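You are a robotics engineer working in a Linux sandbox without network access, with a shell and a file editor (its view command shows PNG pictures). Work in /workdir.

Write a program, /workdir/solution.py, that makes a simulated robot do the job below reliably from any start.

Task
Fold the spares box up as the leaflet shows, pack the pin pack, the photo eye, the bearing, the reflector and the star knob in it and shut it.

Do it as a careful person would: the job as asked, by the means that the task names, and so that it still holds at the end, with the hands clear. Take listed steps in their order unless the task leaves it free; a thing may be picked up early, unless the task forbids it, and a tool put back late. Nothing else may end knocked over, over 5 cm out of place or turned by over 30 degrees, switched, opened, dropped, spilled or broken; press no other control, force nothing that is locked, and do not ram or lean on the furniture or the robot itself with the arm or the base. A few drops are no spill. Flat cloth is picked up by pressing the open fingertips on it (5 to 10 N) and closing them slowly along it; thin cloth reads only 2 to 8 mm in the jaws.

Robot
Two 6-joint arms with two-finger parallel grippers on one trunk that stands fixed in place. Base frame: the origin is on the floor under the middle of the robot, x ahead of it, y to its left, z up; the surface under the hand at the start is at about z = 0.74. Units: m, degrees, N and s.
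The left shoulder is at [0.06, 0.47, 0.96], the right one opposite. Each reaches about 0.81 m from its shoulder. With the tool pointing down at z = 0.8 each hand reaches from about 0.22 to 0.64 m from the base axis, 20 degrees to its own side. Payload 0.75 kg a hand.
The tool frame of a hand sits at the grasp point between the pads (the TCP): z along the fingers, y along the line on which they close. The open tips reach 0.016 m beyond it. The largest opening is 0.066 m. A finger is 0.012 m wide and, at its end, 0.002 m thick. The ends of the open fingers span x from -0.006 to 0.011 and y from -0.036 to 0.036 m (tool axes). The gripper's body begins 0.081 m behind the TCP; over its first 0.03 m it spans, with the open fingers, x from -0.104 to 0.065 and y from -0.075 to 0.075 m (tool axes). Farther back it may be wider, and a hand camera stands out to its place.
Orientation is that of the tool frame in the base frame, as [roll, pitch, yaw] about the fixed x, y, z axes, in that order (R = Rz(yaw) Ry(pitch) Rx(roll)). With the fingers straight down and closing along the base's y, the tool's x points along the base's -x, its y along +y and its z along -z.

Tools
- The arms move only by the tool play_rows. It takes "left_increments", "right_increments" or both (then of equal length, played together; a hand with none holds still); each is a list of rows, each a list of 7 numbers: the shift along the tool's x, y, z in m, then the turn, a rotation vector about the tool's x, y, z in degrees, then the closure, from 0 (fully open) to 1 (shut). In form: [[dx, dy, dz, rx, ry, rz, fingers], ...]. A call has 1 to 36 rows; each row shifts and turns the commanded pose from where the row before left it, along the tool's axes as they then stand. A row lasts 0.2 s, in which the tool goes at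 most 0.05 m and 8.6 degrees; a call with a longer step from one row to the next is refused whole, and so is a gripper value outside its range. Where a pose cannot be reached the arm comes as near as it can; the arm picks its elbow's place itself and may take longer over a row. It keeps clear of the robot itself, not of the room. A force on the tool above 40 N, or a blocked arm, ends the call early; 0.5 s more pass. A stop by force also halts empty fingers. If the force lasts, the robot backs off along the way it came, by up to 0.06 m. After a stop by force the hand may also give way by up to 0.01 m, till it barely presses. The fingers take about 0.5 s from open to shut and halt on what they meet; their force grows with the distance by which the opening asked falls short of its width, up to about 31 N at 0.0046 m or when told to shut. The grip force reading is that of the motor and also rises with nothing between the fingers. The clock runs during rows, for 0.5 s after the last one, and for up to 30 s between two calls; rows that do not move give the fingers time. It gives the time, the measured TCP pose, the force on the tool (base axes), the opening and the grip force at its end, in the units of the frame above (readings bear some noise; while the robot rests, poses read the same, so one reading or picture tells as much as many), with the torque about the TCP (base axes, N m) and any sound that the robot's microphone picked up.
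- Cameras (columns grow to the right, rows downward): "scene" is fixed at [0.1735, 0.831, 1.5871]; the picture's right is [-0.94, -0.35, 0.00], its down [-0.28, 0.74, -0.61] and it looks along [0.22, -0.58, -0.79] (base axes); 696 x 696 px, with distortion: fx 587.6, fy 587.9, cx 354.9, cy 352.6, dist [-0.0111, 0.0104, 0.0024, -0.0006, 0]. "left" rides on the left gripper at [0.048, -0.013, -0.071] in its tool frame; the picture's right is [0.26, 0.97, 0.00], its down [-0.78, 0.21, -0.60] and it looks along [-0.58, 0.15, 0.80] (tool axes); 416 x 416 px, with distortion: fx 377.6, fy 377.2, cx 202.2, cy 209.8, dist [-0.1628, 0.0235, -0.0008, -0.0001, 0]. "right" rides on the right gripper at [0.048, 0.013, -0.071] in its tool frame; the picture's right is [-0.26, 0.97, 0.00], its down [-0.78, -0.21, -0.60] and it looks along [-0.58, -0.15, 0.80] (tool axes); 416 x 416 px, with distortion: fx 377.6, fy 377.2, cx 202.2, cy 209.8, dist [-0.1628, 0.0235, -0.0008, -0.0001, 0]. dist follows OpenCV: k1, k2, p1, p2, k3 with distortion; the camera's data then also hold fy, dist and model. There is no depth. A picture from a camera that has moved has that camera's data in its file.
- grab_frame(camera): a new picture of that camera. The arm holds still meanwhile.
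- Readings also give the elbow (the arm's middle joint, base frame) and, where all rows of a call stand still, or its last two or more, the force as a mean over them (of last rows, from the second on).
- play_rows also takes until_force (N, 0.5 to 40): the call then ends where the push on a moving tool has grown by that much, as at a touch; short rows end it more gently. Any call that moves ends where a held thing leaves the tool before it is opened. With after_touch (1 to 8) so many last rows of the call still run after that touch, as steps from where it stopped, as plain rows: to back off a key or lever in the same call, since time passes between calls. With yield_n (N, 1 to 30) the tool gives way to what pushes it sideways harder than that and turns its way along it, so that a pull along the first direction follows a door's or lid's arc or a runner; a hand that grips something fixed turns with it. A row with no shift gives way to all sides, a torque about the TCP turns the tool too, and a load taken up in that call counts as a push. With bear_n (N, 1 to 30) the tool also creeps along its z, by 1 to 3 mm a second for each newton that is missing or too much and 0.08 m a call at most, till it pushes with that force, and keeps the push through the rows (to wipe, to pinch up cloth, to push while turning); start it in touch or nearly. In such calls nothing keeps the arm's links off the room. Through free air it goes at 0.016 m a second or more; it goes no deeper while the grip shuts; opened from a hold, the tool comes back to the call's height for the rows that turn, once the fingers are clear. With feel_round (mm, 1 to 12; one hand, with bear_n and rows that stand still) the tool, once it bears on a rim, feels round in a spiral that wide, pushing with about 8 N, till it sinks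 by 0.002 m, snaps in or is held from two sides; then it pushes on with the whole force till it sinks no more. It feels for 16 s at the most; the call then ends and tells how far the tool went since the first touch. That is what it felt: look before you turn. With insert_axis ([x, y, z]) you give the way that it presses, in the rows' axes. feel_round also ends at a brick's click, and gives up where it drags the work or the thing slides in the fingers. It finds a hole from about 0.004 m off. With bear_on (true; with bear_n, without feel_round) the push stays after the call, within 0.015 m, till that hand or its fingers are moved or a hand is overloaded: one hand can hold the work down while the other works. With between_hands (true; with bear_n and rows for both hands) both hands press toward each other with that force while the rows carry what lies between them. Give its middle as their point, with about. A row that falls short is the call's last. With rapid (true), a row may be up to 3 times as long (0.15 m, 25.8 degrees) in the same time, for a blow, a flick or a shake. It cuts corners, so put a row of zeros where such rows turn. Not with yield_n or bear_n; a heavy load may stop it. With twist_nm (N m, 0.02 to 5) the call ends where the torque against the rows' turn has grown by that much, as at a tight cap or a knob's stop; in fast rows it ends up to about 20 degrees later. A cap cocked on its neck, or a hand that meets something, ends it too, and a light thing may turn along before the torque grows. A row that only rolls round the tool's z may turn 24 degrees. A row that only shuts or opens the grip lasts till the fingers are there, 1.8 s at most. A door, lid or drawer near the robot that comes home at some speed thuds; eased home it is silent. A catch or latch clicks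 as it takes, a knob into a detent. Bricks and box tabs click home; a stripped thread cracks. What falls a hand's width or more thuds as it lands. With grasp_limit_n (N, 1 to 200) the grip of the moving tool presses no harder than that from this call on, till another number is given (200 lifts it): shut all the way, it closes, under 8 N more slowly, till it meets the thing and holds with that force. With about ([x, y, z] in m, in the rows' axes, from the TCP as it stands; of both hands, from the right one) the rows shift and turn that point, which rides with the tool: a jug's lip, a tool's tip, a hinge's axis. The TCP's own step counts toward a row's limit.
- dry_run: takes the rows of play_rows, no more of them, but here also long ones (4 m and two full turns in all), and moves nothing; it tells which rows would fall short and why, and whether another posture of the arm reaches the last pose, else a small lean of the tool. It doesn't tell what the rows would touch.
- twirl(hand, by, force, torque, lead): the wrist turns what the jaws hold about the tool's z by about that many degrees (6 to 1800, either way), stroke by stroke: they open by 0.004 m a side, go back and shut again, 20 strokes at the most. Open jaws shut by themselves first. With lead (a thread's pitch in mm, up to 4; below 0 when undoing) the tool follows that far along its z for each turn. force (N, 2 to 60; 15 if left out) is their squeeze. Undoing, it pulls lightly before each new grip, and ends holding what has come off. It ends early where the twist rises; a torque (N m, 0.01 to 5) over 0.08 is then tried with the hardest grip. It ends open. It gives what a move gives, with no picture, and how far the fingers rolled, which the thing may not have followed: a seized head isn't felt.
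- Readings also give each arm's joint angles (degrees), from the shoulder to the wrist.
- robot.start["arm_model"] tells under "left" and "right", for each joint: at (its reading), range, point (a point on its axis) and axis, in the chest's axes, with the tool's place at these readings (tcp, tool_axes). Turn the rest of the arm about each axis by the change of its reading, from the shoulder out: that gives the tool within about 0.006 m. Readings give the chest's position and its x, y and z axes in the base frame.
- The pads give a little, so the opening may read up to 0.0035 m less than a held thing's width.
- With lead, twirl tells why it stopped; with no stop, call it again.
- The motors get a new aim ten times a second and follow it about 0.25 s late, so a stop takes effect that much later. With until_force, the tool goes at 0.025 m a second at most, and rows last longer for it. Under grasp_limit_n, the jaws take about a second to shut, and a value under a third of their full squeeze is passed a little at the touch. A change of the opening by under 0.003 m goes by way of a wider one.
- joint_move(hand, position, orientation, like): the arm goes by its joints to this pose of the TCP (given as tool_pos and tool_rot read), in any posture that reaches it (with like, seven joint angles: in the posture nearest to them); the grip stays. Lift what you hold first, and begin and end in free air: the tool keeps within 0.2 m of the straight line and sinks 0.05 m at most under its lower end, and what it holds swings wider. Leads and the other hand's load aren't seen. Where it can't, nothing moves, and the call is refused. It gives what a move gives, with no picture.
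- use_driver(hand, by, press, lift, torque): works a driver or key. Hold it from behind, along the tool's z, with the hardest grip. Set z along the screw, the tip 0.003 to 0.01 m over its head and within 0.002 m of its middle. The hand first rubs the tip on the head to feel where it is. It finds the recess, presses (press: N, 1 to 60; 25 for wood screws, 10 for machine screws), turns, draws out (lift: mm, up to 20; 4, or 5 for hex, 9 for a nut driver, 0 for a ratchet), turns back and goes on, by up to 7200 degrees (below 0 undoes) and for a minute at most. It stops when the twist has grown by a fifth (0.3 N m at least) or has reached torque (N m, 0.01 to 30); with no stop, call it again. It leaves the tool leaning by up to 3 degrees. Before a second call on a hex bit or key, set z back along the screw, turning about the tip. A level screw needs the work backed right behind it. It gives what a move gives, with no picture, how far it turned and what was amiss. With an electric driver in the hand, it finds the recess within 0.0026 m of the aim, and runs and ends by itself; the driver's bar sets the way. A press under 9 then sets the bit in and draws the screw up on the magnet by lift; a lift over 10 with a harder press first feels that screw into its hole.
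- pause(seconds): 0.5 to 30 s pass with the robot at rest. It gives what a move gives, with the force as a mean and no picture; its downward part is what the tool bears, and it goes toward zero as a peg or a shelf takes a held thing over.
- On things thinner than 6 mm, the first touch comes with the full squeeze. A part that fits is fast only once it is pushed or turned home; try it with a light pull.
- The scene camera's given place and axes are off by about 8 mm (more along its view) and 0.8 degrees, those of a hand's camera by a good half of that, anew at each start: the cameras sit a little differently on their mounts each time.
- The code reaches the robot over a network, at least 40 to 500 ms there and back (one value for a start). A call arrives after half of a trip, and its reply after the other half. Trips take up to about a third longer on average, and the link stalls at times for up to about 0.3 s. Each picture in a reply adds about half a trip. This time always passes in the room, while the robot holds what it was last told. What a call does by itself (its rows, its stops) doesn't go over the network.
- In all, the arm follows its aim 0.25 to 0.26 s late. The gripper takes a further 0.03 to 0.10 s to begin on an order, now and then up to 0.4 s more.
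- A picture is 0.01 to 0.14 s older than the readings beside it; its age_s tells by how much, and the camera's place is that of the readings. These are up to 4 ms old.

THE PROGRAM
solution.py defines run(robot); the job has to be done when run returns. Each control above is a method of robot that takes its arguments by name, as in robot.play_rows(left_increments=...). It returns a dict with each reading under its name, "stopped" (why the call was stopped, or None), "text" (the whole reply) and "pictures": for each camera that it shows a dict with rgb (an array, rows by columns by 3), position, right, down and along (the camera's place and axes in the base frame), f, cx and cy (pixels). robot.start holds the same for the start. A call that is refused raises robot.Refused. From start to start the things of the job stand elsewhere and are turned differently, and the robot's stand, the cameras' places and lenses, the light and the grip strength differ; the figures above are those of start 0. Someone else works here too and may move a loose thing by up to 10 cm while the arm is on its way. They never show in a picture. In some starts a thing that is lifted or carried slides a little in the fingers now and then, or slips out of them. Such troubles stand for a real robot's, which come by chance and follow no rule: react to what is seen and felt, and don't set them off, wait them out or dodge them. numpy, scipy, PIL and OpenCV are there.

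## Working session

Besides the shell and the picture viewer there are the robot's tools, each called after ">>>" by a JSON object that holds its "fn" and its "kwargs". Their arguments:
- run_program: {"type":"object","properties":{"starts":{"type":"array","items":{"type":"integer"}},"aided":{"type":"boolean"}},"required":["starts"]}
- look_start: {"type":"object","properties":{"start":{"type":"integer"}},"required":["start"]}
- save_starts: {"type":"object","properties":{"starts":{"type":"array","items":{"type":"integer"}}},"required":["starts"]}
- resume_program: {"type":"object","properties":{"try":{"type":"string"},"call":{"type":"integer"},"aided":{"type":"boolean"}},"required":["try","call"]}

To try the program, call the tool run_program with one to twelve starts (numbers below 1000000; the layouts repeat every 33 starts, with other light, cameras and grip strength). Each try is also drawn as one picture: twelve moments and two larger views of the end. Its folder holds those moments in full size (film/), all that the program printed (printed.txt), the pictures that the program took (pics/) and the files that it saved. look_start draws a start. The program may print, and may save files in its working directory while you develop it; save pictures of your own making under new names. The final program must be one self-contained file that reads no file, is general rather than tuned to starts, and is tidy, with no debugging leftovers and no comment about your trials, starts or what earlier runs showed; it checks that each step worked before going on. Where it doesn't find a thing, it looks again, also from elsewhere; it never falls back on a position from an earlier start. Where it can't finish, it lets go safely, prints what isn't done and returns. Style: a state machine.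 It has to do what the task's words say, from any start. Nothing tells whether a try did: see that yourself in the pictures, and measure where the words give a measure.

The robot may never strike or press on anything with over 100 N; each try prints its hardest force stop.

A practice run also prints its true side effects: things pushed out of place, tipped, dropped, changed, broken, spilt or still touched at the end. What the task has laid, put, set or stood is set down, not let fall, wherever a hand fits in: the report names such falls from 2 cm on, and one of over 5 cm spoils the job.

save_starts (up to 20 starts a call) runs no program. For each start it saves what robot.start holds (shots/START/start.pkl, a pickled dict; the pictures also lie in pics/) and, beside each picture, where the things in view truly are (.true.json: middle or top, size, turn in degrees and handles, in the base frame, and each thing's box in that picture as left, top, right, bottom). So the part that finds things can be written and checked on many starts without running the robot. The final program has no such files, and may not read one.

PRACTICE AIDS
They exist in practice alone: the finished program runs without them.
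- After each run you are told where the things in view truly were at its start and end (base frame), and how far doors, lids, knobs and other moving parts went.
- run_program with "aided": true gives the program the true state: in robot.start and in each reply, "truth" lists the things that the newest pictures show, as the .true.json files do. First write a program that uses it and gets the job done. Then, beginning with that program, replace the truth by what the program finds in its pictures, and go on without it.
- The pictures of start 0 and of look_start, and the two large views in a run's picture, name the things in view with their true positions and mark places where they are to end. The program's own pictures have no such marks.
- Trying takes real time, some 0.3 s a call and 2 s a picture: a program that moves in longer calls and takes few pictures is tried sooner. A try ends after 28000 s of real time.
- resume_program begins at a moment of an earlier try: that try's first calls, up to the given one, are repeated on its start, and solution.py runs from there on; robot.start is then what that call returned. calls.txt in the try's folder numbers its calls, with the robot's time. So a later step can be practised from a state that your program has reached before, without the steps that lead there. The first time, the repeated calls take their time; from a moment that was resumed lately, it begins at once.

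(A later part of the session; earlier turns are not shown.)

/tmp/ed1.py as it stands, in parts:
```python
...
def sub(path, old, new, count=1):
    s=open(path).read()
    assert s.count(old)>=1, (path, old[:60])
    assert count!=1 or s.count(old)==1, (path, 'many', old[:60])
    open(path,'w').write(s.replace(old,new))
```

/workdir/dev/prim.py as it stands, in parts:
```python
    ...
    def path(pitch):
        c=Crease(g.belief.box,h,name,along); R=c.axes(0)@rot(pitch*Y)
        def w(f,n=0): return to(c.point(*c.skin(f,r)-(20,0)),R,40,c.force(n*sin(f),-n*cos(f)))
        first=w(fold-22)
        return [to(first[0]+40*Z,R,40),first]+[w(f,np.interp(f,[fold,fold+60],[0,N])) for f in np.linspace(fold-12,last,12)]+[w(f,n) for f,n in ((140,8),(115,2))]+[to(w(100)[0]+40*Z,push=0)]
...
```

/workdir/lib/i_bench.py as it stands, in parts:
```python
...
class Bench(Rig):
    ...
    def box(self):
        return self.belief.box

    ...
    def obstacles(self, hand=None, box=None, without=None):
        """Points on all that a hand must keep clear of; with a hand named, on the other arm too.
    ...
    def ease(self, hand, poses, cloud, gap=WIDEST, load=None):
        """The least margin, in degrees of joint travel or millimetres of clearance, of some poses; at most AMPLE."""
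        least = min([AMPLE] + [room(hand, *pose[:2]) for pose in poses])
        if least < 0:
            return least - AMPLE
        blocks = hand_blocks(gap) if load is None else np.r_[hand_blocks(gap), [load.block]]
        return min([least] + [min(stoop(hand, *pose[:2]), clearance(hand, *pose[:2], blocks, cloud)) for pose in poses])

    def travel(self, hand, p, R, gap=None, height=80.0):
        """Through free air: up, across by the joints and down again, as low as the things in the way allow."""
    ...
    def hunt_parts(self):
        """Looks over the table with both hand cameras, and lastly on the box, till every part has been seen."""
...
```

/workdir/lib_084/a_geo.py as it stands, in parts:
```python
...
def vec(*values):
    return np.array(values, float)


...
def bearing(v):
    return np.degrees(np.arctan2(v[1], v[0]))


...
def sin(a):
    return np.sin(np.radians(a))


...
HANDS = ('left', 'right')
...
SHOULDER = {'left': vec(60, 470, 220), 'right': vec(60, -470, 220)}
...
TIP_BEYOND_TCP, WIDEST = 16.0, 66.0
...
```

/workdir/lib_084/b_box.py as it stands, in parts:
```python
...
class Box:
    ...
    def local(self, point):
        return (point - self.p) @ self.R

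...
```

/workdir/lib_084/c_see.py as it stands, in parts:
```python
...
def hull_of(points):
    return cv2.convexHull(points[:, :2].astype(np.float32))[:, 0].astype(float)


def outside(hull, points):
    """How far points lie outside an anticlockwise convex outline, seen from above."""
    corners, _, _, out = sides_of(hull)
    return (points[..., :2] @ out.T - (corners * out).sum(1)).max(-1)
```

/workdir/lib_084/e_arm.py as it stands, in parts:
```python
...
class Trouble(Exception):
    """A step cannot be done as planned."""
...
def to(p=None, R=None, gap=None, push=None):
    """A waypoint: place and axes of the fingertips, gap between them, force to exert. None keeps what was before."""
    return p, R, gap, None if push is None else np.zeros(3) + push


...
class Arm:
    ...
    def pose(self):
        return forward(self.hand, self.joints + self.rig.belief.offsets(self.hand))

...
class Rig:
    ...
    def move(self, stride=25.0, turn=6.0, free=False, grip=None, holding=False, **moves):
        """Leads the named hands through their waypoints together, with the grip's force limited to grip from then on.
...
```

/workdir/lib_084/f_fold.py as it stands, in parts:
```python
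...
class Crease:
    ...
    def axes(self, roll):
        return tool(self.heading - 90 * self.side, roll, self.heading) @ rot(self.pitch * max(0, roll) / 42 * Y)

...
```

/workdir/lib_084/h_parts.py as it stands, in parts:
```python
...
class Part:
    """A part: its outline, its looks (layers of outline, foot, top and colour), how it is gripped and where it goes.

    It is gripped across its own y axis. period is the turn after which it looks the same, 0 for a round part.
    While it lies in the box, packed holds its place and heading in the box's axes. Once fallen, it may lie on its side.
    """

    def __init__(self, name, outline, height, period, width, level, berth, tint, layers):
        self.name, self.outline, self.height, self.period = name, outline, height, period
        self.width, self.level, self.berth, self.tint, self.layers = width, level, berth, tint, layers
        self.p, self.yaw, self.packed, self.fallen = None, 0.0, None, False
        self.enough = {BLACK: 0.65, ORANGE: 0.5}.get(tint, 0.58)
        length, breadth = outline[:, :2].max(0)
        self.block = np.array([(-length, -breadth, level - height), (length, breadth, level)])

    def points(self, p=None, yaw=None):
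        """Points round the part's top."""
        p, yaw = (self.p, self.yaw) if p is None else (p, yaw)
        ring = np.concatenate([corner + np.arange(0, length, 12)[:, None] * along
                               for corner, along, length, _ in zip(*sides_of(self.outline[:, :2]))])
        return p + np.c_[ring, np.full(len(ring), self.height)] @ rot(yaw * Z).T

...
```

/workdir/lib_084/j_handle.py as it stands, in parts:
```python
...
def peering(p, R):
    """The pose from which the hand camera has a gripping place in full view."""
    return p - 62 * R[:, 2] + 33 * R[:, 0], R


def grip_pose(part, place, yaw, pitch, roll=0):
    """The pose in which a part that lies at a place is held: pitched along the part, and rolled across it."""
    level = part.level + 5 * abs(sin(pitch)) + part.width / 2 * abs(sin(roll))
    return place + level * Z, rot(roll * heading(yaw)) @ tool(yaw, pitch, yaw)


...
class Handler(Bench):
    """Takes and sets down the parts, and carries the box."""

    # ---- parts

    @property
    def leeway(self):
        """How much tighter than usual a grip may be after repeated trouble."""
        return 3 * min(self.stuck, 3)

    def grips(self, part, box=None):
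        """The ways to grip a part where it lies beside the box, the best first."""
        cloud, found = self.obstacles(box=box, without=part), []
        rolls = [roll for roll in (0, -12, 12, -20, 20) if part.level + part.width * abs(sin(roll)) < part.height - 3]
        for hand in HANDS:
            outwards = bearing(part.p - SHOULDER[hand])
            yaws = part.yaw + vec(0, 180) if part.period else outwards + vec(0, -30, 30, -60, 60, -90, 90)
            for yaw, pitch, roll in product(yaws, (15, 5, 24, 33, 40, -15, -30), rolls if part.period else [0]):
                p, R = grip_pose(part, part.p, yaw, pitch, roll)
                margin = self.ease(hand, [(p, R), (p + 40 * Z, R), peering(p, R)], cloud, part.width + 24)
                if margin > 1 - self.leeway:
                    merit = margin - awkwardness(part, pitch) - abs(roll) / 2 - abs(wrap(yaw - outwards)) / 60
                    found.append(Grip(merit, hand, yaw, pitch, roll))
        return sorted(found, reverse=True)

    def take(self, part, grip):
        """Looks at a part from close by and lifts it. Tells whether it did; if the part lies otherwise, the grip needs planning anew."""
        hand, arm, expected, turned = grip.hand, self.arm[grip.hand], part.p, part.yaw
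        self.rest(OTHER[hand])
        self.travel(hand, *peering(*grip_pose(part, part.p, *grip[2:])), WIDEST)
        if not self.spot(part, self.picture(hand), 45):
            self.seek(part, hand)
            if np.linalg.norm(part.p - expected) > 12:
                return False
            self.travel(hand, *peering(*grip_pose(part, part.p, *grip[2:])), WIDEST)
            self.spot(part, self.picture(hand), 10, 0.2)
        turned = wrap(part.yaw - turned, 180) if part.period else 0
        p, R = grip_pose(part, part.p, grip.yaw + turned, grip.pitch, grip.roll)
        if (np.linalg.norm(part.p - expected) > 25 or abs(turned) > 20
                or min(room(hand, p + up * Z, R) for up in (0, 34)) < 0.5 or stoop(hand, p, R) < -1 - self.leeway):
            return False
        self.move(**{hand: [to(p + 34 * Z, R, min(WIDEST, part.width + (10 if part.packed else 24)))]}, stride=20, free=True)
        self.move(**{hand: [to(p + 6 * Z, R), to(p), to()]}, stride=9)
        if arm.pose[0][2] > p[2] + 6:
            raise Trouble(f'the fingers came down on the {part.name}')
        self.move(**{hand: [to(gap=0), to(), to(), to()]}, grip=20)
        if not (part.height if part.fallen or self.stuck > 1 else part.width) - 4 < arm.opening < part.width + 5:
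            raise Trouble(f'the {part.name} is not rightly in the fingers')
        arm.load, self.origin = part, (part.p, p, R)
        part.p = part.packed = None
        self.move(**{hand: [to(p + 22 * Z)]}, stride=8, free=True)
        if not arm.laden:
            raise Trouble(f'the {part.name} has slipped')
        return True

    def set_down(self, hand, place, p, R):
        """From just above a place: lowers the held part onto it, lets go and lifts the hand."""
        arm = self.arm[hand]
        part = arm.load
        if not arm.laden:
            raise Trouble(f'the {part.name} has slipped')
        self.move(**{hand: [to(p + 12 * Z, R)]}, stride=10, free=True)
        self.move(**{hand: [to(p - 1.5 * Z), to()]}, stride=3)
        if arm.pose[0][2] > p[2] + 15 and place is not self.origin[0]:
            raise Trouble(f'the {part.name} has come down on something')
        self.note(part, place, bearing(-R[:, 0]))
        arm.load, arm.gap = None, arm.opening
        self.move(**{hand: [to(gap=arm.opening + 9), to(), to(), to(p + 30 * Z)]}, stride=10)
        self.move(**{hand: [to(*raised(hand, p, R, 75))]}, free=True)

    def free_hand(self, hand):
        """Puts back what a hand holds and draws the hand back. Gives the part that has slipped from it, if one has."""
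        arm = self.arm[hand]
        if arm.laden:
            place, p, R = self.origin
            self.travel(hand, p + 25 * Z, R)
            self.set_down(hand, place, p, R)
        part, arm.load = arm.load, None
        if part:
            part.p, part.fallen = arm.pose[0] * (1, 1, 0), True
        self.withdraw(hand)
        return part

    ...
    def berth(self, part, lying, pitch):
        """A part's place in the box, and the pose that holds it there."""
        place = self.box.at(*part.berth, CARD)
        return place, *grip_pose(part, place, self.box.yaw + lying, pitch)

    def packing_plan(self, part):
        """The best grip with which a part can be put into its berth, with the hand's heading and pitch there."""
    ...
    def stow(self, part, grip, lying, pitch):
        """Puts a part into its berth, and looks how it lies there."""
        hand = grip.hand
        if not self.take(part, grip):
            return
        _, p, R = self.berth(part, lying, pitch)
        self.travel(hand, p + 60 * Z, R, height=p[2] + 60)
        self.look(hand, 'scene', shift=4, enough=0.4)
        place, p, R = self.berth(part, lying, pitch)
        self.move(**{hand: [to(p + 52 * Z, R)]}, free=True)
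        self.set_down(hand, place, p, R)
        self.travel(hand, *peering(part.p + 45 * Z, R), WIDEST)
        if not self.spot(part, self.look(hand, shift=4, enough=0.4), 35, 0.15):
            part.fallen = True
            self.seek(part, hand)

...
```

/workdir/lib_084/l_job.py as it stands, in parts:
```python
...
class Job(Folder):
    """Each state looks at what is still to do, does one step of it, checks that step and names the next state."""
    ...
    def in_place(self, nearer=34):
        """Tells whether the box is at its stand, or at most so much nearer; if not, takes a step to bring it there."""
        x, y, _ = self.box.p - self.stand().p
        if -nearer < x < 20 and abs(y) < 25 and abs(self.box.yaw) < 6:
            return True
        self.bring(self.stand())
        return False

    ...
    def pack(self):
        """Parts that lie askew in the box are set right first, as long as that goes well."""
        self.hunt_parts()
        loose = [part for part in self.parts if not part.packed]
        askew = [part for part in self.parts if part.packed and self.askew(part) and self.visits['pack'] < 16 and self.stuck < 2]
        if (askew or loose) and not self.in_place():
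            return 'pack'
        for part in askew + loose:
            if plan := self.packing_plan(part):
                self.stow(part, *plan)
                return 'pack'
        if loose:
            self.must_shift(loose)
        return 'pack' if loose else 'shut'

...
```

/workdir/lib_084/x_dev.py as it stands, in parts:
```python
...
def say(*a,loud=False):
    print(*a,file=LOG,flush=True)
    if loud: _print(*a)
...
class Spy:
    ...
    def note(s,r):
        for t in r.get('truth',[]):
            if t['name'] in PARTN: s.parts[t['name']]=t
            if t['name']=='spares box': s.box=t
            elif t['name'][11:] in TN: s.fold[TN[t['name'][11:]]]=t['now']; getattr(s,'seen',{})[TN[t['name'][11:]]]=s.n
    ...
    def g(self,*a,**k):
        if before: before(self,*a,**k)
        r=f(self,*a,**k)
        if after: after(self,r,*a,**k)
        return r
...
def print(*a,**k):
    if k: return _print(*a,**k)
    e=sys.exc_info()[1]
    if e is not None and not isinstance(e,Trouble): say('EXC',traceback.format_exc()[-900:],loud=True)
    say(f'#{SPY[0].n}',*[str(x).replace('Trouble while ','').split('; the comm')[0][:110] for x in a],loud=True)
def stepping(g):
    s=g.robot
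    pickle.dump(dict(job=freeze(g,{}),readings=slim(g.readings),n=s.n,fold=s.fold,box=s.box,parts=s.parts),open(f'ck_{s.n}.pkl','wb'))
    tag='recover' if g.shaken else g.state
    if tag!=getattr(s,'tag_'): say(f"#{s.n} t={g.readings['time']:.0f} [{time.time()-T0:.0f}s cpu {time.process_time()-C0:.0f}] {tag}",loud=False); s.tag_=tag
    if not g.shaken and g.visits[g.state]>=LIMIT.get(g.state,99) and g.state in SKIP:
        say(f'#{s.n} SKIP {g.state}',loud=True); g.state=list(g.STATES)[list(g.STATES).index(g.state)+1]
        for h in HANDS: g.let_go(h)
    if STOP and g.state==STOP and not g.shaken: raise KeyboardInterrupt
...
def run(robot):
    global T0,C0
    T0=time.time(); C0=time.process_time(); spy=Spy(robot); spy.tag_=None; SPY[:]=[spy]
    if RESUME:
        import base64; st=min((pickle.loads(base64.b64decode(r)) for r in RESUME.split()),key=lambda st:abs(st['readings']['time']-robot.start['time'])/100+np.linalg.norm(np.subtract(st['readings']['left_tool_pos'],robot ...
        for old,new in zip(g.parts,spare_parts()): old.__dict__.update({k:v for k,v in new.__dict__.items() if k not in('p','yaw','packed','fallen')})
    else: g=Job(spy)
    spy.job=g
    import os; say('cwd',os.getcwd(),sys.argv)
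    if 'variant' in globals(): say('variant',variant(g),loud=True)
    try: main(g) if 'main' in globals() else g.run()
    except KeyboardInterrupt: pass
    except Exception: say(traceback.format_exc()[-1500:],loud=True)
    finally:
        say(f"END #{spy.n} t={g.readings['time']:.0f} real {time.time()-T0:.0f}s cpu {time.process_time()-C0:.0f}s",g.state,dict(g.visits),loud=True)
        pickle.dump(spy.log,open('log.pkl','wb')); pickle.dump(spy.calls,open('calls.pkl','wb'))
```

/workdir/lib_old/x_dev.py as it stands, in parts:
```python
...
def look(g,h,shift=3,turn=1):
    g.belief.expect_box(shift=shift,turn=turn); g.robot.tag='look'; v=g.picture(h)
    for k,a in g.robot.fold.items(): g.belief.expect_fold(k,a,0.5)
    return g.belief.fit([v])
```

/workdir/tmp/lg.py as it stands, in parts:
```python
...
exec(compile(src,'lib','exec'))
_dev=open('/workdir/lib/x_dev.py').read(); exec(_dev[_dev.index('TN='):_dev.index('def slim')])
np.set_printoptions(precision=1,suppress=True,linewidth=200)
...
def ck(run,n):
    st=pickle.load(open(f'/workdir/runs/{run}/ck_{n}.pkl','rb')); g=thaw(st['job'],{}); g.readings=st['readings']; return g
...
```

```bash
cd /workdir; cat > /tmp/e86.py <<'EOF'
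exec(open('/tmp/ed1.py').read())
sub('lib/j_handle.py','''    def grips(self, part, box=None):
        """The ways to grip a part where it lies beside the box, the best first."""
        cloud, found = self.obstacles(box=box, without=part), []
        rolls = [roll for roll in (0, -12, 12, -20, 20) if part.level + part.width * abs(sin(roll)) < part.height - 3]
        for hand in HANDS:
            outwards = bearing(part.p - SHOULDER[hand])
            yaws = part.yaw + vec(0, 180) if part.period else outwards + vec(0, -30, 30, -60, 60, -90, 90)
            for yaw, pitch, roll in product(yaws, (15, 5, 24, 33, 40, -15, -30), rolls if part.period else [0]):
                p, R = grip_pose(part, part.p, yaw, pitch, roll)
                margin = self.ease(hand, [(p, R), (p + 40 * Z, R), peering(p, R)], cloud, part.width + 24)
                if margin > 1 - self.leeway:
''','''    def slot(self, part, p, R):
        """The room that the fingertips have beside a packed part; the fingers above them may nudge its neighbours aside."""
        tips = p + np.array(list(product((-6, 2, 11), vec(-1, 1) * (part.width + part.play + 2) / 2, [0]))) @ R.T
        x, y, _ = self.box.local(tips).T
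        neighbours = [outside(hull_of(other.points()), tips) for other in self.parts if other.packed and other is not part]
        return np.min([76 - np.abs(x), y + 64, 72 - y, *neighbours])

    def grips(self, part, box=None):
        """The ways to grip a part where it lies, in or beside the box, the best first."""
        cloud, found = self.obstacles(box=box, without=part), []
        cloud = cloud[cloud[:, 2] > 55] if part.packed else cloud
        rolls = [roll for roll in (0, -12, 12, -20, 20) if part.level + part.width * abs(sin(roll)) < part.height - 3]
        for hand in HANDS:
            outwards = bearing(part.p - SHOULDER[hand])
            yaws = part.yaw + vec(0, 180) if part.period else outwards + np.arange(-90, 91, 15 if part.packed else 30)
            for yaw, pitch, roll in product(yaws, (15, 5, 24, 33, 40, -15, -30), rolls if part.period else [0]):
                p, R = grip_pose(part, part.p, yaw, pitch, roll)
                margin = self.ease(hand, [(p, R), (p + 40 * Z, R), peering(p, R)], cloud, part.width + part.play)
                margin = min(margin, self.slot(part, p, R)) if part.packed else margin
                if margin > 1 - self.leeway:
''')
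sub('lib/j_handle.py',"min(WIDEST, part.width + (10 if part.packed else 24))","min(WIDEST, part.width + part.play)")
sub('lib/j_handle.py','''        arm = self.arm[hand]
        part = arm.load
        if not arm.laden:
            raise Trouble(f'the {part.name} has slipped')
        self.move(**{hand: [to(p + 12 * Z, R)]}, stride=10, free=True)
        self.move(**{hand: [to(p - 1.5 * Z), to()]}, stride=3)
''','''        arm = self.arm[hand]
        part = arm.load
        self.move(**{hand: [to(p + 12 * Z, R)]}, stride=10, free=True)
        if not arm.laden:
            raise Trouble(f'the {part.name} has slipped')
        self.move(**{hand: [to(p - 1.5 * Z), to()]}, stride=3)
''') if False else None
sub('lib/j_handle.py','''        self.move(**{hand: [to(p - 1.5 * Z), to()]}, stride=3)
        if arm.pose[0][2] > p[2] + 15 and place is not self.origin[0]:
            raise Trouble(f'the {part.name} has come down on something')
        self.note(part, place, bearing(-R[:, 0]))
        arm.load, arm.gap = None, arm.opening
''','''        self.move(**{hand: [to(p - 1.5 * Z), to()]}, stride=3)
        if not arm.laden:
            raise Trouble(f'the {part.name} has slipped')
        if arm.pose[0][2] > p[2] + 15 and place is not self.origin[0]:
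            raise Trouble(f'the {part.name} has come down on something')
        self.note(part, place, bearing(-R[:, 0]))
        arm.load, arm.gap, part.dropped = None, arm.opening, False
''')
sub('lib/j_handle.py',"part.p, part.fallen = arm.pose[0] * (1, 1, 0), True","part.p, part.fallen, part.dropped = arm.pose[0] * (1, 1, 0), True, True")
sub('lib/j_handle.py','''        self.travel(hand, p + 60 * Z, R, height=p[2] + 60)
        self.look(hand, 'scene', shift=4, enough=0.4)
        place, p, R = self.berth(part, lying, pitch)
        self.move(**{hand: [to(p + 52 * Z, R)]}, free=True)
''','''        self.travel(hand, p + 48 * Z, R, height=p[2] + 60)
        self.look(hand, 'scene', shift=4, enough=0.4)
        place, p, R = self.berth(part, lying, pitch)
        self.move(**{hand: [to(p + 45 * Z, R)]}, free=True)
''')
sub('lib/h_parts.py','''    While it lies in the box, packed holds its place and heading in the box's axes. Once fallen, it may lie on its side.
''','''    While it lies in the box, packed holds its place and heading in the box's axes. Once fallen, it may lie on its side.
    It counts as dropped from a slip till it is next set down.
''')
sub('lib/h_parts.py',"self.p, self.yaw, self.packed, self.fallen = None, 0.0, None, False","self.p, self.yaw, self.packed, self.fallen, self.dropped = None, 0.0, None, False, False")
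sub('lib/h_parts.py','''    def points(self, p=None, yaw=None):''','''    @property
    def play(self):
        """How much wider than the part the fingers open to take it."""
        return 10 if self.packed else 24

    def points(self, p=None, yaw=None):''')
sub('lib/l_job.py','''        """Parts that lie askew in the box are set right first, as long as that goes well."""
        self.hunt_parts()
        loose = [part for part in self.parts if not part.packed]
        askew = [part for part in self.parts if part.packed and self.askew(part) and self.visits['pack'] < 16 and self.stuck < 2]
        if (askew or loose) and not self.in_place():
            return 'pack'
        for part in askew + loose:
''','''        """Parts that have dropped into the box or lie askew in it are set right first, as long as that goes well."""
        self.hunt_parts()
        loose = [part for part in self.parts if not part.packed]
        amiss = [part for part in self.parts if part.packed and self.visits['pack'] < 16
                 and (self.stuck < 4 if part.dropped else self.stuck < 2 and self.askew(part))]
        if (amiss or loose) and not self.in_place():
            return 'pack'
        for part in amiss + loose:
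''')
sub('lib/x_dev.py',"not in('p','yaw','packed','fallen')})","not in('p','yaw','packed','fallen')})")
EOF
python /tmp/e86.py; grep -n "pack\|shut" runs/082_start53/log.txt | tail; ls runs/082_start53/ck_5*.pkl runs/082_start53/ck_6*.pkl; grep -h END runs/082_*/log.txt | cut -c1-60; sed -n 1,30p dev/v4.py
```

```text
62: #196 take pin pack [ 437.6 -177.4] right [341.  15.   0.]
63:   spot pin pack r True [ 439.9 -178.3] err [4.1 4.3] 0 z11 tilt0
138:#472 t=961 [1684s cpu 51] pack
139: #472 stow pin pack [ 568. -328.] right [15.6 15.   0. ] 90 15
140: #472 take pin pack [ 568. -328.] right [15.6 15.   0. ]
141:   spot pin pack r True [ 570.9 -327.2] err [7.1 5.2] 1 z11 tilt0
144:   spot pin pack r True [319.4 -14. ] err [4.6 3. ] -1 z14 tilt0
173:#562 t=1121 [1885s cpu 56] shut
182:#590 The box is folded, packed and shut.
183:END #590 t=1202 real 2010s cpu 61s None {'survey': 1, 'calibrate': 2, 'make_room': 1, 'fold_sides': 14, 'clear_stand': 3, 'fold_front_ears': 6, 'lift_front': 2, 'roll_front': 2, 'fold_back_ears': 3, 'crease_lid': 11, 'raise_back': 3, 'pack': 7, 'shut': 1}
runs/082_start53/ck_504.pkl
runs/082_start53/ck_51.pkl
runs/082_start53/ck_520.pkl
runs/082_start53/ck_529.pkl
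runs/082_start53/ck_546.pkl
runs/082_start53/ck_562.pkl
runs/082_start53/ck_62.pkl
END #590 t=1202 real 2010s cpu 61s None {'survey': 1, 'calib
END #646 t=1284 real 2057s cpu 71s None {'survey': 1, 'calib
END #540 t=1086 real 1892s cpu 65s None {'survey': 1, 'calib
END #559 t=1121 real 1932s cpu 61s None {'survey': 1, 'calib
END #591 t=1086 real 1848s cpu 64s None {'survey': 1, 'calib
END #548 t=1064 real 1825s cpu 61s None {'survey': 1, 'calib
END #600 t=1142 real 1945s cpu 63s None {'survey': 1, 'calib
END #540 t=1038 real 1789s cpu 61s None {'survey': 1, 'calib
END #570 t=1091 real 1887s cpu 68s None {'survey': 1, 'calib
END #702 t=1432 real 2261s cpu 74s None {'survey': 1, 'calib
END #604 t=1235 real 2045s cpu 69s None {'survey': 1, 'calib
END #663 t=1327 real 2119s cpu 67s None {'survey': 1, 'calib

MOST_TROUBLES=10
SKIP=set()
for k,v in {'roll_front':7,'crease_lid':32,'fold_back_ears':6,'raise_back':6,'pack':20,'shut':3,'fold_front_ears':14}.items(): Job.STATES[k]=(Job.STATES[k][0],v)
```

```bash
cd /workdir; for d in runs/07[0-9]_* runs/08[013]_*; do [ -f $d/log.txt ] && echo "$d $(stat -c %y $d/solution.py | cut -c12-19) $(stat -c %y $d/printed.txt | cut -c12-19) $(head -1 $d/log.txt | cut -c1-40) $(grep END $d/log.txt | cut -c1-40)"; done
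```

```text
runs/070_start85 11:18:07 11:20:13 resumed 36 81.8 82.5 END #69 t=111 real 49s cpu 1s fold_sides
runs/071_start85 11:21:49 11:22:57 resumed 36 81.8 82.5 END #69 t=123 real 65s cpu 1s fold_sides
runs/072_start85 11:23:27 11:25:34 resumed 36 81.8 82.5 END #97 t=158 real 124s cpu 3s fold_side
runs/073_start85 11:26:03 11:28:12 resumed 36 81.8 82.5 END #100 t=163 real 127s cpu 3s fold_sid
runs/074_start85 11:30:53 11:31:41 resumed 36 81.8 82.5 END #64 t=118 real 46s cpu 1s fold_sides
runs/075_start85 11:32:02 11:32:54 resumed 36 81.8 82.5 END #68 t=122 real 50s cpu 1s fold_sides
runs/076_start85 11:33:39 11:35:50 resumed 36 81.8 82.5 END #130 t=171 real 128s cpu 3s fold_sid
runs/077_start85 11:36:16 11:38:23 resumed 36 81.8 82.5 END #116 t=160 real 125s cpu 3s fold_sid
runs/078_start85 11:40:12 11:43:53 resumed 36 81.8 82.5 END #142 t=228 real 219s cpu 5s fold_sid
runs/079_start85 11:46:35 11:49:00 resumed 36 81.8 82.5 END #120 t=170 real 142s cpu 3s fold_sid
runs/080_start85 11:49:25 11:51:50 resumed 36 81.8 82.5 END #120 t=169 real 142s cpu 3s fold_sid
runs/081_start85 11:52:12 11:53:45 resumed 36 81.8 82.5 END #102 t=152 real 91s cpu 2s fold_side
```

```bash
cd /workdir; cat > dev/e_drop.py <<'EOF'

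import os
NSTART=int(os.getcwd().split('start')[-1]) if 'start' in os.getcwd() else 212+int(os.getcwd().split('/')[-1])%9
PLAN={212:[(0,48,0,0),(4,48,0,0)],213:[(1,48,0,0),(3,48,0,0)],214:[(2,48,0,0),(4,62,0,0)],215:[(0,62,12,-10),(3,62,0,-12)],216:[(1,62,8,-15),(4,62,-8,0)],
      217:[(2,62,8,-12),(4,62,6,-14)],218:[(0,62,-8,-8)],219:[(3,62,8,-6)],220:[(4,62,-6,-25)]}.get(NSTART,[])
DONE=set()
_sd=Handler.set_down
def sd(g,hand,place,p,R):
    part=g.arm[hand].load; k=g.parts.index(part)
    for j,h,dx,dy in PLAN:
        if j==k and k not in DONE and g.state=='pack' and not g.shaken and np.abs(g.box.local(place)).max()<78:
            DONE.add(k); say(f'#{g.robot.n} TEST DROP {part.name} {h}',loud=True)
            g.move(**{hand:[to(p+h*Z,R),to(p+g.box.R@vec(dx,dy,h),R),to(),to()]},free=True)
            w=g.arm[hand].opening; g.move(**{hand:[to(gap=w+9),to(),to(),to(),to()]}); g.move(**{hand:[to(gap=0),to(),to(),to()]})
            raise Trouble('test slip')
    return _sd(g,hand,place,p,R)
Handler.set_down=sd
_pack=Job.pack
def pack(g):
    r=_pack(g)
    if r=='shut' and NSTART in (104,107) and 'all' not in DONE:
        DONE.add('all'); say('TEST re-seat all',loud=True)
        for p in g.parts: p.dropped=True
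        return 'pack'
    if r=='shut': say('still dropped:',[p.name for p in g.parts if p.dropped],[np.round(p.packed[0][:2]) for p in g.parts],loud=True)
    return r
Job.pack=pack
EOF
./mk -e dev/v4.py; tmp/fall 0 3 5 8 14 21; cat > tmp/d5.py <<'EOF'
exec(open('/workdir/tmp/lg.py').read())
for run in ('082_start53','082_start58','082_start62','082_start85'):
    n=max(int(os.path.basename(f)[3:-4]) for f in glob.glob(f'/workdir/runs/{run}/ck_*.pkl')); g=ck(run,n); g.stuck=1
    print(run,g.state)
    for p in g.parts:
        p.dropped=False; G=g.grips(p); pl=g.packing_plan(p)
        print(' ',p.name,p.packed[0][:2],len(G),pl and (pl[0].hand,np.array([pl[0].merit,*pl[0][2:]]),pl[1:]))
EOF
python tmp/d5.py
```

```text
0 rows 3307 pics 134 shifts 5 carry 1 drag 0 END #646 t=661 
3 rows 3137 pics 133 shifts 4 carry 1 drag 0 END #632 t=627 
5 rows 3259 pics 134 shifts 5 carry 1 drag 0 END #641 t=652 
8 rows 3641 pics 135 shifts 6 carry 1 drag 0 END #668 t=728 
14 rows 3255 pics 133 shifts 4 carry 1 drag 0 END #633 t=651 
21 rows 2985 pics 132 shifts 3 carry 1 drag 0 END #618 t=597 
082_start53 shut
  pin pack [-46.1   3.3] 56 ('left', array([  7.9, 272.5,  15. ,   0. ]), (-90, 15))
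  photo eye [ -2.2 -16. ] 66 ('left', array([  0.9, 271.5,  15. ,   0. ]), (-90, 15))
  bearing [ 39.9 -26.9] 90 ('right', array([  2.1, 139.7,  15. ,   0. ]), (90, 15))
  reflector [42.  25.9] 26 ('left', array([  0.2, 272.3,   5. ,   0. ]), (-90, 5))
  star knob [-3.9 36.9] 38 ('right', array([ 1.8, 86.8, 15. ,  0. ]), (90, 15))
082_start58 shut
  pin pack [-47.8   6.7] 49 ('right', array([  6.2, 454.9,  15. ,   0. ]), (90, 15))
  photo eye [ -5.5 -24. ] 71 ('left', array([  2.1, 274.3,  15. ,   0. ]), (-90, 15))
  bearing [ 38.2 -27.3] 50 ('right', array([ 0.6, 96.8, 15. ,  0. ]), (90, 15))
  reflector [40.1 18. ] 31 ('right', array([ 4.1, 94.4, 15. ,  0. ]), (90, 15))
  star knob [-4.8 37.7] 102 ('right', array([ 2.7, 59.4, 15. ,  0. ]), (90, 15))
082_start62 shut
  pin pack [-46.3  -0.7] 56 ('right', array([ 3.4, 90.4, 15. ,  0. ]), (90, 15))
  photo eye [ -6.6 -22.2] 67 ('left', array([  2.9, 271.4,  15. ,   0. ]), (-90, 15))
  bearing [ 37.8 -31.1] 92 ('right', array([ 4.5,  4.4, 15. ,  0. ]), (90, 15))
  reflector [40.9 27.5] 25 ('right', array([-0.6, 88.7, 15. ,  0. ]), (90, 15))
  star knob [-3.1 35.6] 71 ('right', array([ 1.8, 56.7, 15. ,  0. ]), (90, 15))
082_start85 shut
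  pin pack [-48.4   1. ] 58 ('right', array([ 6.5, 95.1, 15. ,  0. ]), (90, 15))
  photo eye [ -5.4 -17. ] 70 ('left', array([  2.1, 276.8,  15. ,   0. ]), (-90, 15))
  bearing [ 37.6 -28.2] 98 ('right', array([ 3.8, 36.1, 15. ,  0. ]), (90, 15))
  reflector [42.  27.3] 25 ('right', array([ 2.5, 95.8, 15. ,  0. ]), (90, 15))
  star knob [-3.9 41.7] 88 ('right', array([ 2.2, 73.7, 15. ,  0. ]), (90, 15))
```

```bash
cd /workdir; ./mk -e dev/e_drop.py; sed -i 's/^def stepping/def stepping/' solution.py; tmp/fall 0 1 | cut -c1-250; cp -r lib lib_085
```

```text
                                                                                  ~~~^^^^^^^^^^^^^^^^^^^^^^^^^^^^
                                                                   ~~~~^^^^^^^^^^^^^^^^^^^^^^^^^^^^^^^^^^^^^^^^^^^^^^^^^^^^^^^^^^^^^^^^^^^^^
    NSTART=int(os.getcwd().split('start')[-1]) if 'start' in os.getcwd() else 212+int(os.getcwd().split('/')[-1])%9
    os.makedirs('/tmp/f',exist_ok=True); os.chdir('/tmp/f'); G={}; exec(compile(open('/workdir/solution.py').read(),'solution.py','exec'),G)
  File "/workdir/tmp/fake.py", line 31, in <module>
  File "solution.py", line 2535, in <module>
Traceback (most recent call last):
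ValueError: invalid literal for int() with base 10: 'f'
```

```bash
cd /workdir; sed -i "s/^NSTART=.*/NSTART=int(os.getcwd().split('start')[-1]) if 'start' in os.getcwd() else 104/" dev/e_drop.py; ./mk -e dev/e_drop.py; tmp/fall 0 | cut -c1-400; sed "s/else 104/else 215/" dev/e_drop.py > /tmp/e.py; ./mk -e /tmp/e.py; tmp/fall 0;  ./mk -e dev/e_drop.py
```

```text
0 rows 3689 pics 154 shifts 5 carry 1 drag 0 re-seat all | dropped: [] [array([-48.,   0.]), array([ -6., -22.]), array([ 41., -30.]), array([43., 27.]), array([-4., 37.])] | END #730 t=738 
0 rows 3559 pics 140 shifts 5 carry 1 drag 0 TEST DROP pin pack 62 | packing the parts: test slip | TEST DROP reflector 62 | dropped: [] [array([-48.,   0.]), array([ -6., -22.]), array([ 41., -30.]), array([43., 27.]), array([-4., 37.])] | END #688 t=712 
```

>>> {"fn": "run_program", "kwargs": {"starts": [101,104,107,212,213,214,215,216,217,218,219,220], "aided": true}}

```text
start 101: the program ran to its end; ended at 1162 s after 593 calls; force stops 1, the hardest at 40 N; side effects: none; picture: runs/085_start101/film.png
truly, at the start (base frame, m): spares box middle [0.368, 0.387, 0.741], turned -2.0 degrees; pin pack middle [0.563, -0.045, 0.751], turned 57.0 degrees; spares box inside top [0.368, 0.388, 0.743], turned -2.0 degrees; photo eye middle [0.362, -0.099, 0.75], turned 10.0 degrees; bearing middle [0.375, 0.086, 0.748], turned 12.0 degrees; reflector middle [0.52, 0.165, 0.748], turned 10.0 degrees; star knob middle [0.475, 0.027, 0.752], turned 130.0 degrees; spares box right side middle [0.477, 0.383, 0.741], turned to 0.0 degrees (shut 90.0, open 0.0); spares box right front ear middle [0.473, 0.279, 0.741], turned to -0.0 degrees (shut 90.0, open 0.0); spares box front wall middle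 [0.364, 0.285, 0.741], turned to -0.0 degrees (shut 90.0, open 0.0); spares box wall top middle [0.363, 0.259, 0.741], turned to -0.0 degrees (shut 90.0, open 0.0); spares box inner wall middle [0.362, 0.234, 0.741], turned to 0.0 degrees (shut 90.0, open 0.0); spares box right back ear middle [0.48, 0.484, 0.741], turned to 0.0 degrees (shut 90.0, open 0.0); spares box back wall middle [0.371, 0.488, 0.741], turned to -0.0 degrees (shut 90.0, open 0.0); spares box left front ear middle [0.255, 0.286, 0.741], turned to -0.0 degrees (shut 90.0, open 0.0); spares box left side middle [0.259, 0.391, 0.741], turned to -0.0 degrees (shut 90.0, open 0.0)
truly, at the end (base frame, m): spares box middle [0.386, -0.019, 0.741], turned -4.0 degrees; pin pack middle [0.333, -0.019, 0.754], turned 88.0 degrees; spares box inside top [0.386, -0.018, 0.743], turned -4.0 degrees; photo eye middle [0.376, -0.034, 0.753], turned 78.0 degrees; bearing middle [0.426, -0.052, 0.751], turned 39.0 degrees; reflector middle [0.437, 0.002, 0.751], turned -94.0 degrees; star knob middle [0.383, 0.019, 0.755], turned 136.0 degrees; spares box wall top middle [0.38, -0.095, 0.787], turned to 79.8 degrees (shut 90.0, open 0.0); spares box front wall middle [0.38, -0.099, 0.764], turned to 89.5 degrees (shut 90.0, open 0.0); spares box inner wall middle [0.381, -0.091, 0.766], turned to 99.1 degrees (shut 90.0, open 0.0); spares box lid flap middle [0.381, -0.087, 0.765], turned to 87.1 degrees (shut 90.0, open 0.0); spares box left side middle [0.3, -0.013, 0.764], turned to 90.6 degrees (shut 90.0, open 0.0); spares box left lid wing middle [0.306, -0.01, 0.768], turned to 96.4 degrees (shut 90.0, open 0.0); spares box right front ear middle [0.438, -0.099, 0.764], turned to 89.6 degrees (shut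 90.0, open 0.0); spares box lid middle [0.386, -0.013, 0.785], turned to 92.9 degrees (shut 90.0, open 0.0); spares box left back ear middle [0.33, 0.057, 0.764], turned to 99.1 degrees (shut 90.0, open 0.0)
truly, parts that move: spares box right side turns from 90 (shut) to 0 (open) degrees: 0 at the start, 0 to 153.7 on the way, 88.6 at the end; spares box right front ear turns from 90 (shut) to 0 (open) degrees: -0 at the start, -55.7 to 146.6 on the way, 89.6 at the end; spares box front wall turns from 90 (shut) to 0 (open) degrees: -0 at the start, -0.2 to 90 on the way, 89.5 at the end; spares box wall top turns from 90 (shut) to 0 (open) degrees: -0 at the start, -0.1 to 97.4 on the way, 79.8 at the end; spares box inner wall turns from 90 (shut) to 0 (open) degrees: 0 at the start, -0.1 to 109.9 on the way, 99.1 at the end; spares box right back ear turns from 90 (shut) to 0 (open) degrees: 0 at the start, -55.6 to 172 on the way, 98.3 at the end; spares box back wall turns from 90 (shut) to 0 (open) degrees: -0 at the start, -0.2 to 91 on the way, 88.5 at the end; spares box left front ear turns from 90 (shut) to 0 (open) degrees: -0 at the start, -29.8 to 148.3 on the way, 89.6 at the end
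still dropped: [] [array([-44.,  -2.]), array([ -5., -19.]), array([ 39., -30.]), array([42., 25.]), array([-7., 38.])]
#593 The box is folded, packed and shut.
END #593 t=1162 real 1430s cpu 89s None {'survey': 1, 'calibrate': 2, 'make_room': 1, 'fold_sides': 14, 'clear_stand': 7, 'fold_front_ears': 4, 'lift_front': 2, 'roll_front': 2, 'fold_back_ears': 3, 'crease_lid': 10, 'raise_back': 3, 'pack': 6, 'shut': 1}

start 104: the program ran to its end; ended at 1525 s after 613 calls; force stops 3, the hardest at 47 N; side effects: none; picture: runs/085_start104/film.png
truly, at the start (base frame, m): spares box middle [0.39, 0.252, 0.741], turned -12.0 degrees; pin pack middle [0.293, -0.069, 0.751], turned 50.0 degrees; spares box inside top [0.39, 0.253, 0.743], turned -12.0 degrees; photo eye middle [0.428, 0.016, 0.75], turned 73.0 degrees; bearing middle [0.51, 0.016, 0.748], turned -91.0 degrees; reflector middle [0.452, -0.184, 0.748], turned -18.0 degrees; star knob middle [0.42, -0.085, 0.752], turned 73.0 degrees; spares box left front ear middle [0.261, 0.173, 0.741], turned to -0.0 degrees (shut 90.0, open 0.0); spares box inner wall middle [0.357, 0.102, 0.741], turned to 0.0 degrees (shut 90.0, open 0.0); spares box wall top middle [0.363, 0.127, 0.741], turned to -0.0 degrees (shut 90.0, open 0.0); spares box front wall middle [0.368, 0.152, 0.741], turned to -0.0 degrees (shut 90.0, open 0.0); spares box left side middle [0.283, 0.275, 0.741], turned to 0.0 degrees (shut 90.0, open 0.0); spares box right front ear middle [0.474, 0.127, 0.741], turned to -0.0 degrees (shut 90.0, open 0.0); spares box right side middle [0.497, 0.228, 0.741], turned to 0.0 degrees (shut 90.0, open 0.0); spares box left back ear middle [0.305, 0.373, 0.741], turned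 to 0.0 degrees (shut 90.0, open 0.0); spares box back wall middle [0.411, 0.351, 0.741], turned to -0.0 degrees (shut 90.0, open 0.0)
truly, at the end (base frame, m): spares box middle [0.391, -0.004, 0.741], turned 0.0 degrees; pin pack middle [0.42, -0.282, 0.751], turned 30.0 degrees; spares box inside top [0.391, -0.003, 0.743], turned 0.0 degrees; photo eye middle [0.34, -0.249, 0.75], turned 39.0 degrees; bearing middle [0.504, -0.306, 0.748], turned -101.0 degrees; reflector middle [0.506, -0.223, 0.748], turned 30.0 degrees; star knob middle [0.435, -0.364, 0.752], turned 42.0 degrees; spares box wall top middle [0.391, -0.08, 0.787], turned to 81.2 degrees (shut 90.0, open 0.0); spares box front wall middle [0.391, -0.084, 0.764], turned to 89.4 degrees (shut 90.0, open 0.0); spares box inner wall middle [0.391, -0.077, 0.765], turned to 97.8 degrees (shut 90.0, open 0.0); spares box left side middle [0.304, -0.005, 0.764], turned to 90.8 degrees (shut 90.0, open 0.0); spares box left back ear middle [0.329, 0.066, 0.764], turned to 100.5 degrees (shut 90.0, open 0.0); spares box right side middle [0.477, -0.004, 0.764], turned to 90.4 degrees (shut 90.0, open 0.0)
truly, parts that move: spares box left front ear turns from 90 (shut) to 0 (open) degrees: -0 at the start, -29.6 to 145 on the way, 89.6 at the end; spares box inner wall turns from 90 (shut) to 0 (open) degrees: 0 at the start, 0 to 109.7 on the way, 97.8 at the end; spares box wall top turns from 90 (shut) to 0 (open) degrees: -0 at the start, -0.1 to 97.7 on the way, 81.2 at the end; spares box front wall turns from 90 (shut) to 0 (open) degrees: -0 at the start, -0.2 to 90.5 on the way, 89.4 at the end; spares box left side turns from 90 (shut) to 0 (open) degrees: 0 at the start, 0 to 147 on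 the way, 90.8 at the end; spares box right front ear turns from 90 (shut) to 0 (open) degrees: -0 at the start, -33.9 to 154.2 on the way, 89.6 at the end; spares box right side turns from 90 (shut) to 0 (open) degrees: 0 at the start, 0 to 149.9 on the way, 90.4 at the end; spares box left back ear turns from 90 (shut) to 0 (open) degrees: 0 at the start, -29.6 to 172 on the way, 100.5 at the end
#160 making room for the folded box: stopped in row 10 (right hand): the held thing left the tool
#467 raising the back wall: the flap is not in the fingers
#485 raising the back wall: the flap is not in the fingers
#503 raising the back wall: the flap is not in the fingers
#521 raising the back wall: the flap is not in the fingers
#539 raising the back wall: the flap is not in the fingers
#557 raising the back wall: the flap is not in the fingers
#575 raising the back wall: stopped in row 1 (left hand): the force on the tool passed its limit at 47 N (the readi
#607 Not done: raising the back wall, packing the parts, shutting the lid.
END #613 t=1525 real 1743s cpu 97s raise_back {'survey': 1, 'calibrate': 2, 'make_room': 2, 'fold_sides': 10, 'clear_stand': 5, 'fold_front_ears': 5, 'lift_front': 2, 'roll_front': 2, 'fold_back_ears': 3, 'crease_lid': 12, 'raise_back': 11}

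start 107: the program ran to its end; ended at 1266 s after 665 calls; force stops 0; side effects: none; picture: runs/085_start107/film.png
truly, at the start (base frame, m): spares box middle [0.416, 0.326, 0.741], turned -1.0 degrees; pin pack middle [0.518, -0.13, 0.751], turned -27.0 degrees; spares box inside top [0.416, 0.327, 0.743], turned -1.0 degrees; photo eye middle [0.273, -0.093, 0.75], turned -100.0 degrees; bearing middle [0.495, 0.024, 0.748], turned 135.0 degrees; reflector middle [0.583, 0.039, 0.748], turned -77.0 degrees; star knob middle [0.406, -0.022, 0.752], turned -34.0 degrees; spares box front wall middle [0.413, 0.224, 0.741], turned to -0.0 degrees (shut 90.0, open 0.0); spares box wall top middle [0.413, 0.198, 0.741], turned to -0.0 degrees (shut 90.0, open 0.0); spares box inner wall middle [0.412, 0.172, 0.741], turned to 0.0 degrees (shut 90.0, open 0.0); spares box left front ear middle [0.304, 0.224, 0.741], turned to -0.0 degrees (shut 90.0, open 0.0); spares box right front ear middle [0.522, 0.219, 0.741], turned to -0.0 degrees (shut 90.0, open 0.0); spares box left side middle [0.307, 0.328, 0.741], turned to 0.0 degrees (shut 90.0, open 0.0); spares box right side middle [0.525, 0.323, 0.741], turned to 0.0 degrees (shut 90.0, open 0.0); spares box back wall middle [0.418, 0.427, 0.741], turned to -0.0 degrees (shut 90.0, open 0.0); spares box left back ear middle [0.309, 0.429, 0.741], turned to 0.0 degrees (shut 90.0, open 0.0)
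truly, at the end (base frame, m): spares box middle [0.384, -0.011, 0.741], turned -2.0 degrees; pin pack middle [0.327, -0.011, 0.754], turned 86.0 degrees; spares box inside top [0.384, -0.009, 0.743], turned -2.0 degrees; photo eye middle [0.37, -0.04, 0.753], turned -93.0 degrees; bearing middle [0.422, -0.044, 0.751], turned -147.0 degrees; reflector middle [0.434, 0.013, 0.751], turned -95.0 degrees; star knob middle [0.385, 0.024, 0.755], turned -96.0 degrees; spares box wall top middle [0.381, -0.087, 0.787], turned to 80.0 degrees (shut 90.0, open 0.0); spares box left back ear middle [0.325, 0.063, 0.764], turned to 99.4 degrees (shut 90.0, open 0.0); spares box front wall middle [0.381, -0.09, 0.764], turned to 89.5 degrees (shut 90.0, open 0.0); spares box inner wall middle [0.381, -0.083, 0.766], turned to 99.0 degrees (shut 90.0, open 0.0); spares box left side middle [0.298, -0.007, 0.764], turned to 89.9 degrees (shut 90.0, open 0.0); spares box left lid wing middle [0.304, -0.004, 0.766], turned to 97.0 degrees (shut 90.0, open 0.0); spares box back wall middle [0.387, 0.069, 0.764], turned to 88.7 degrees (shut 90.0, open 0.0); spares box right front ear middle [0.439, -0.089, 0.764], turned to 89.6 degrees (shut 90.0, open 0.0); spares box lid middle [0.384, -0.005, 0.783], turned to 93.9 degrees (shut 90.0, open 0.0)
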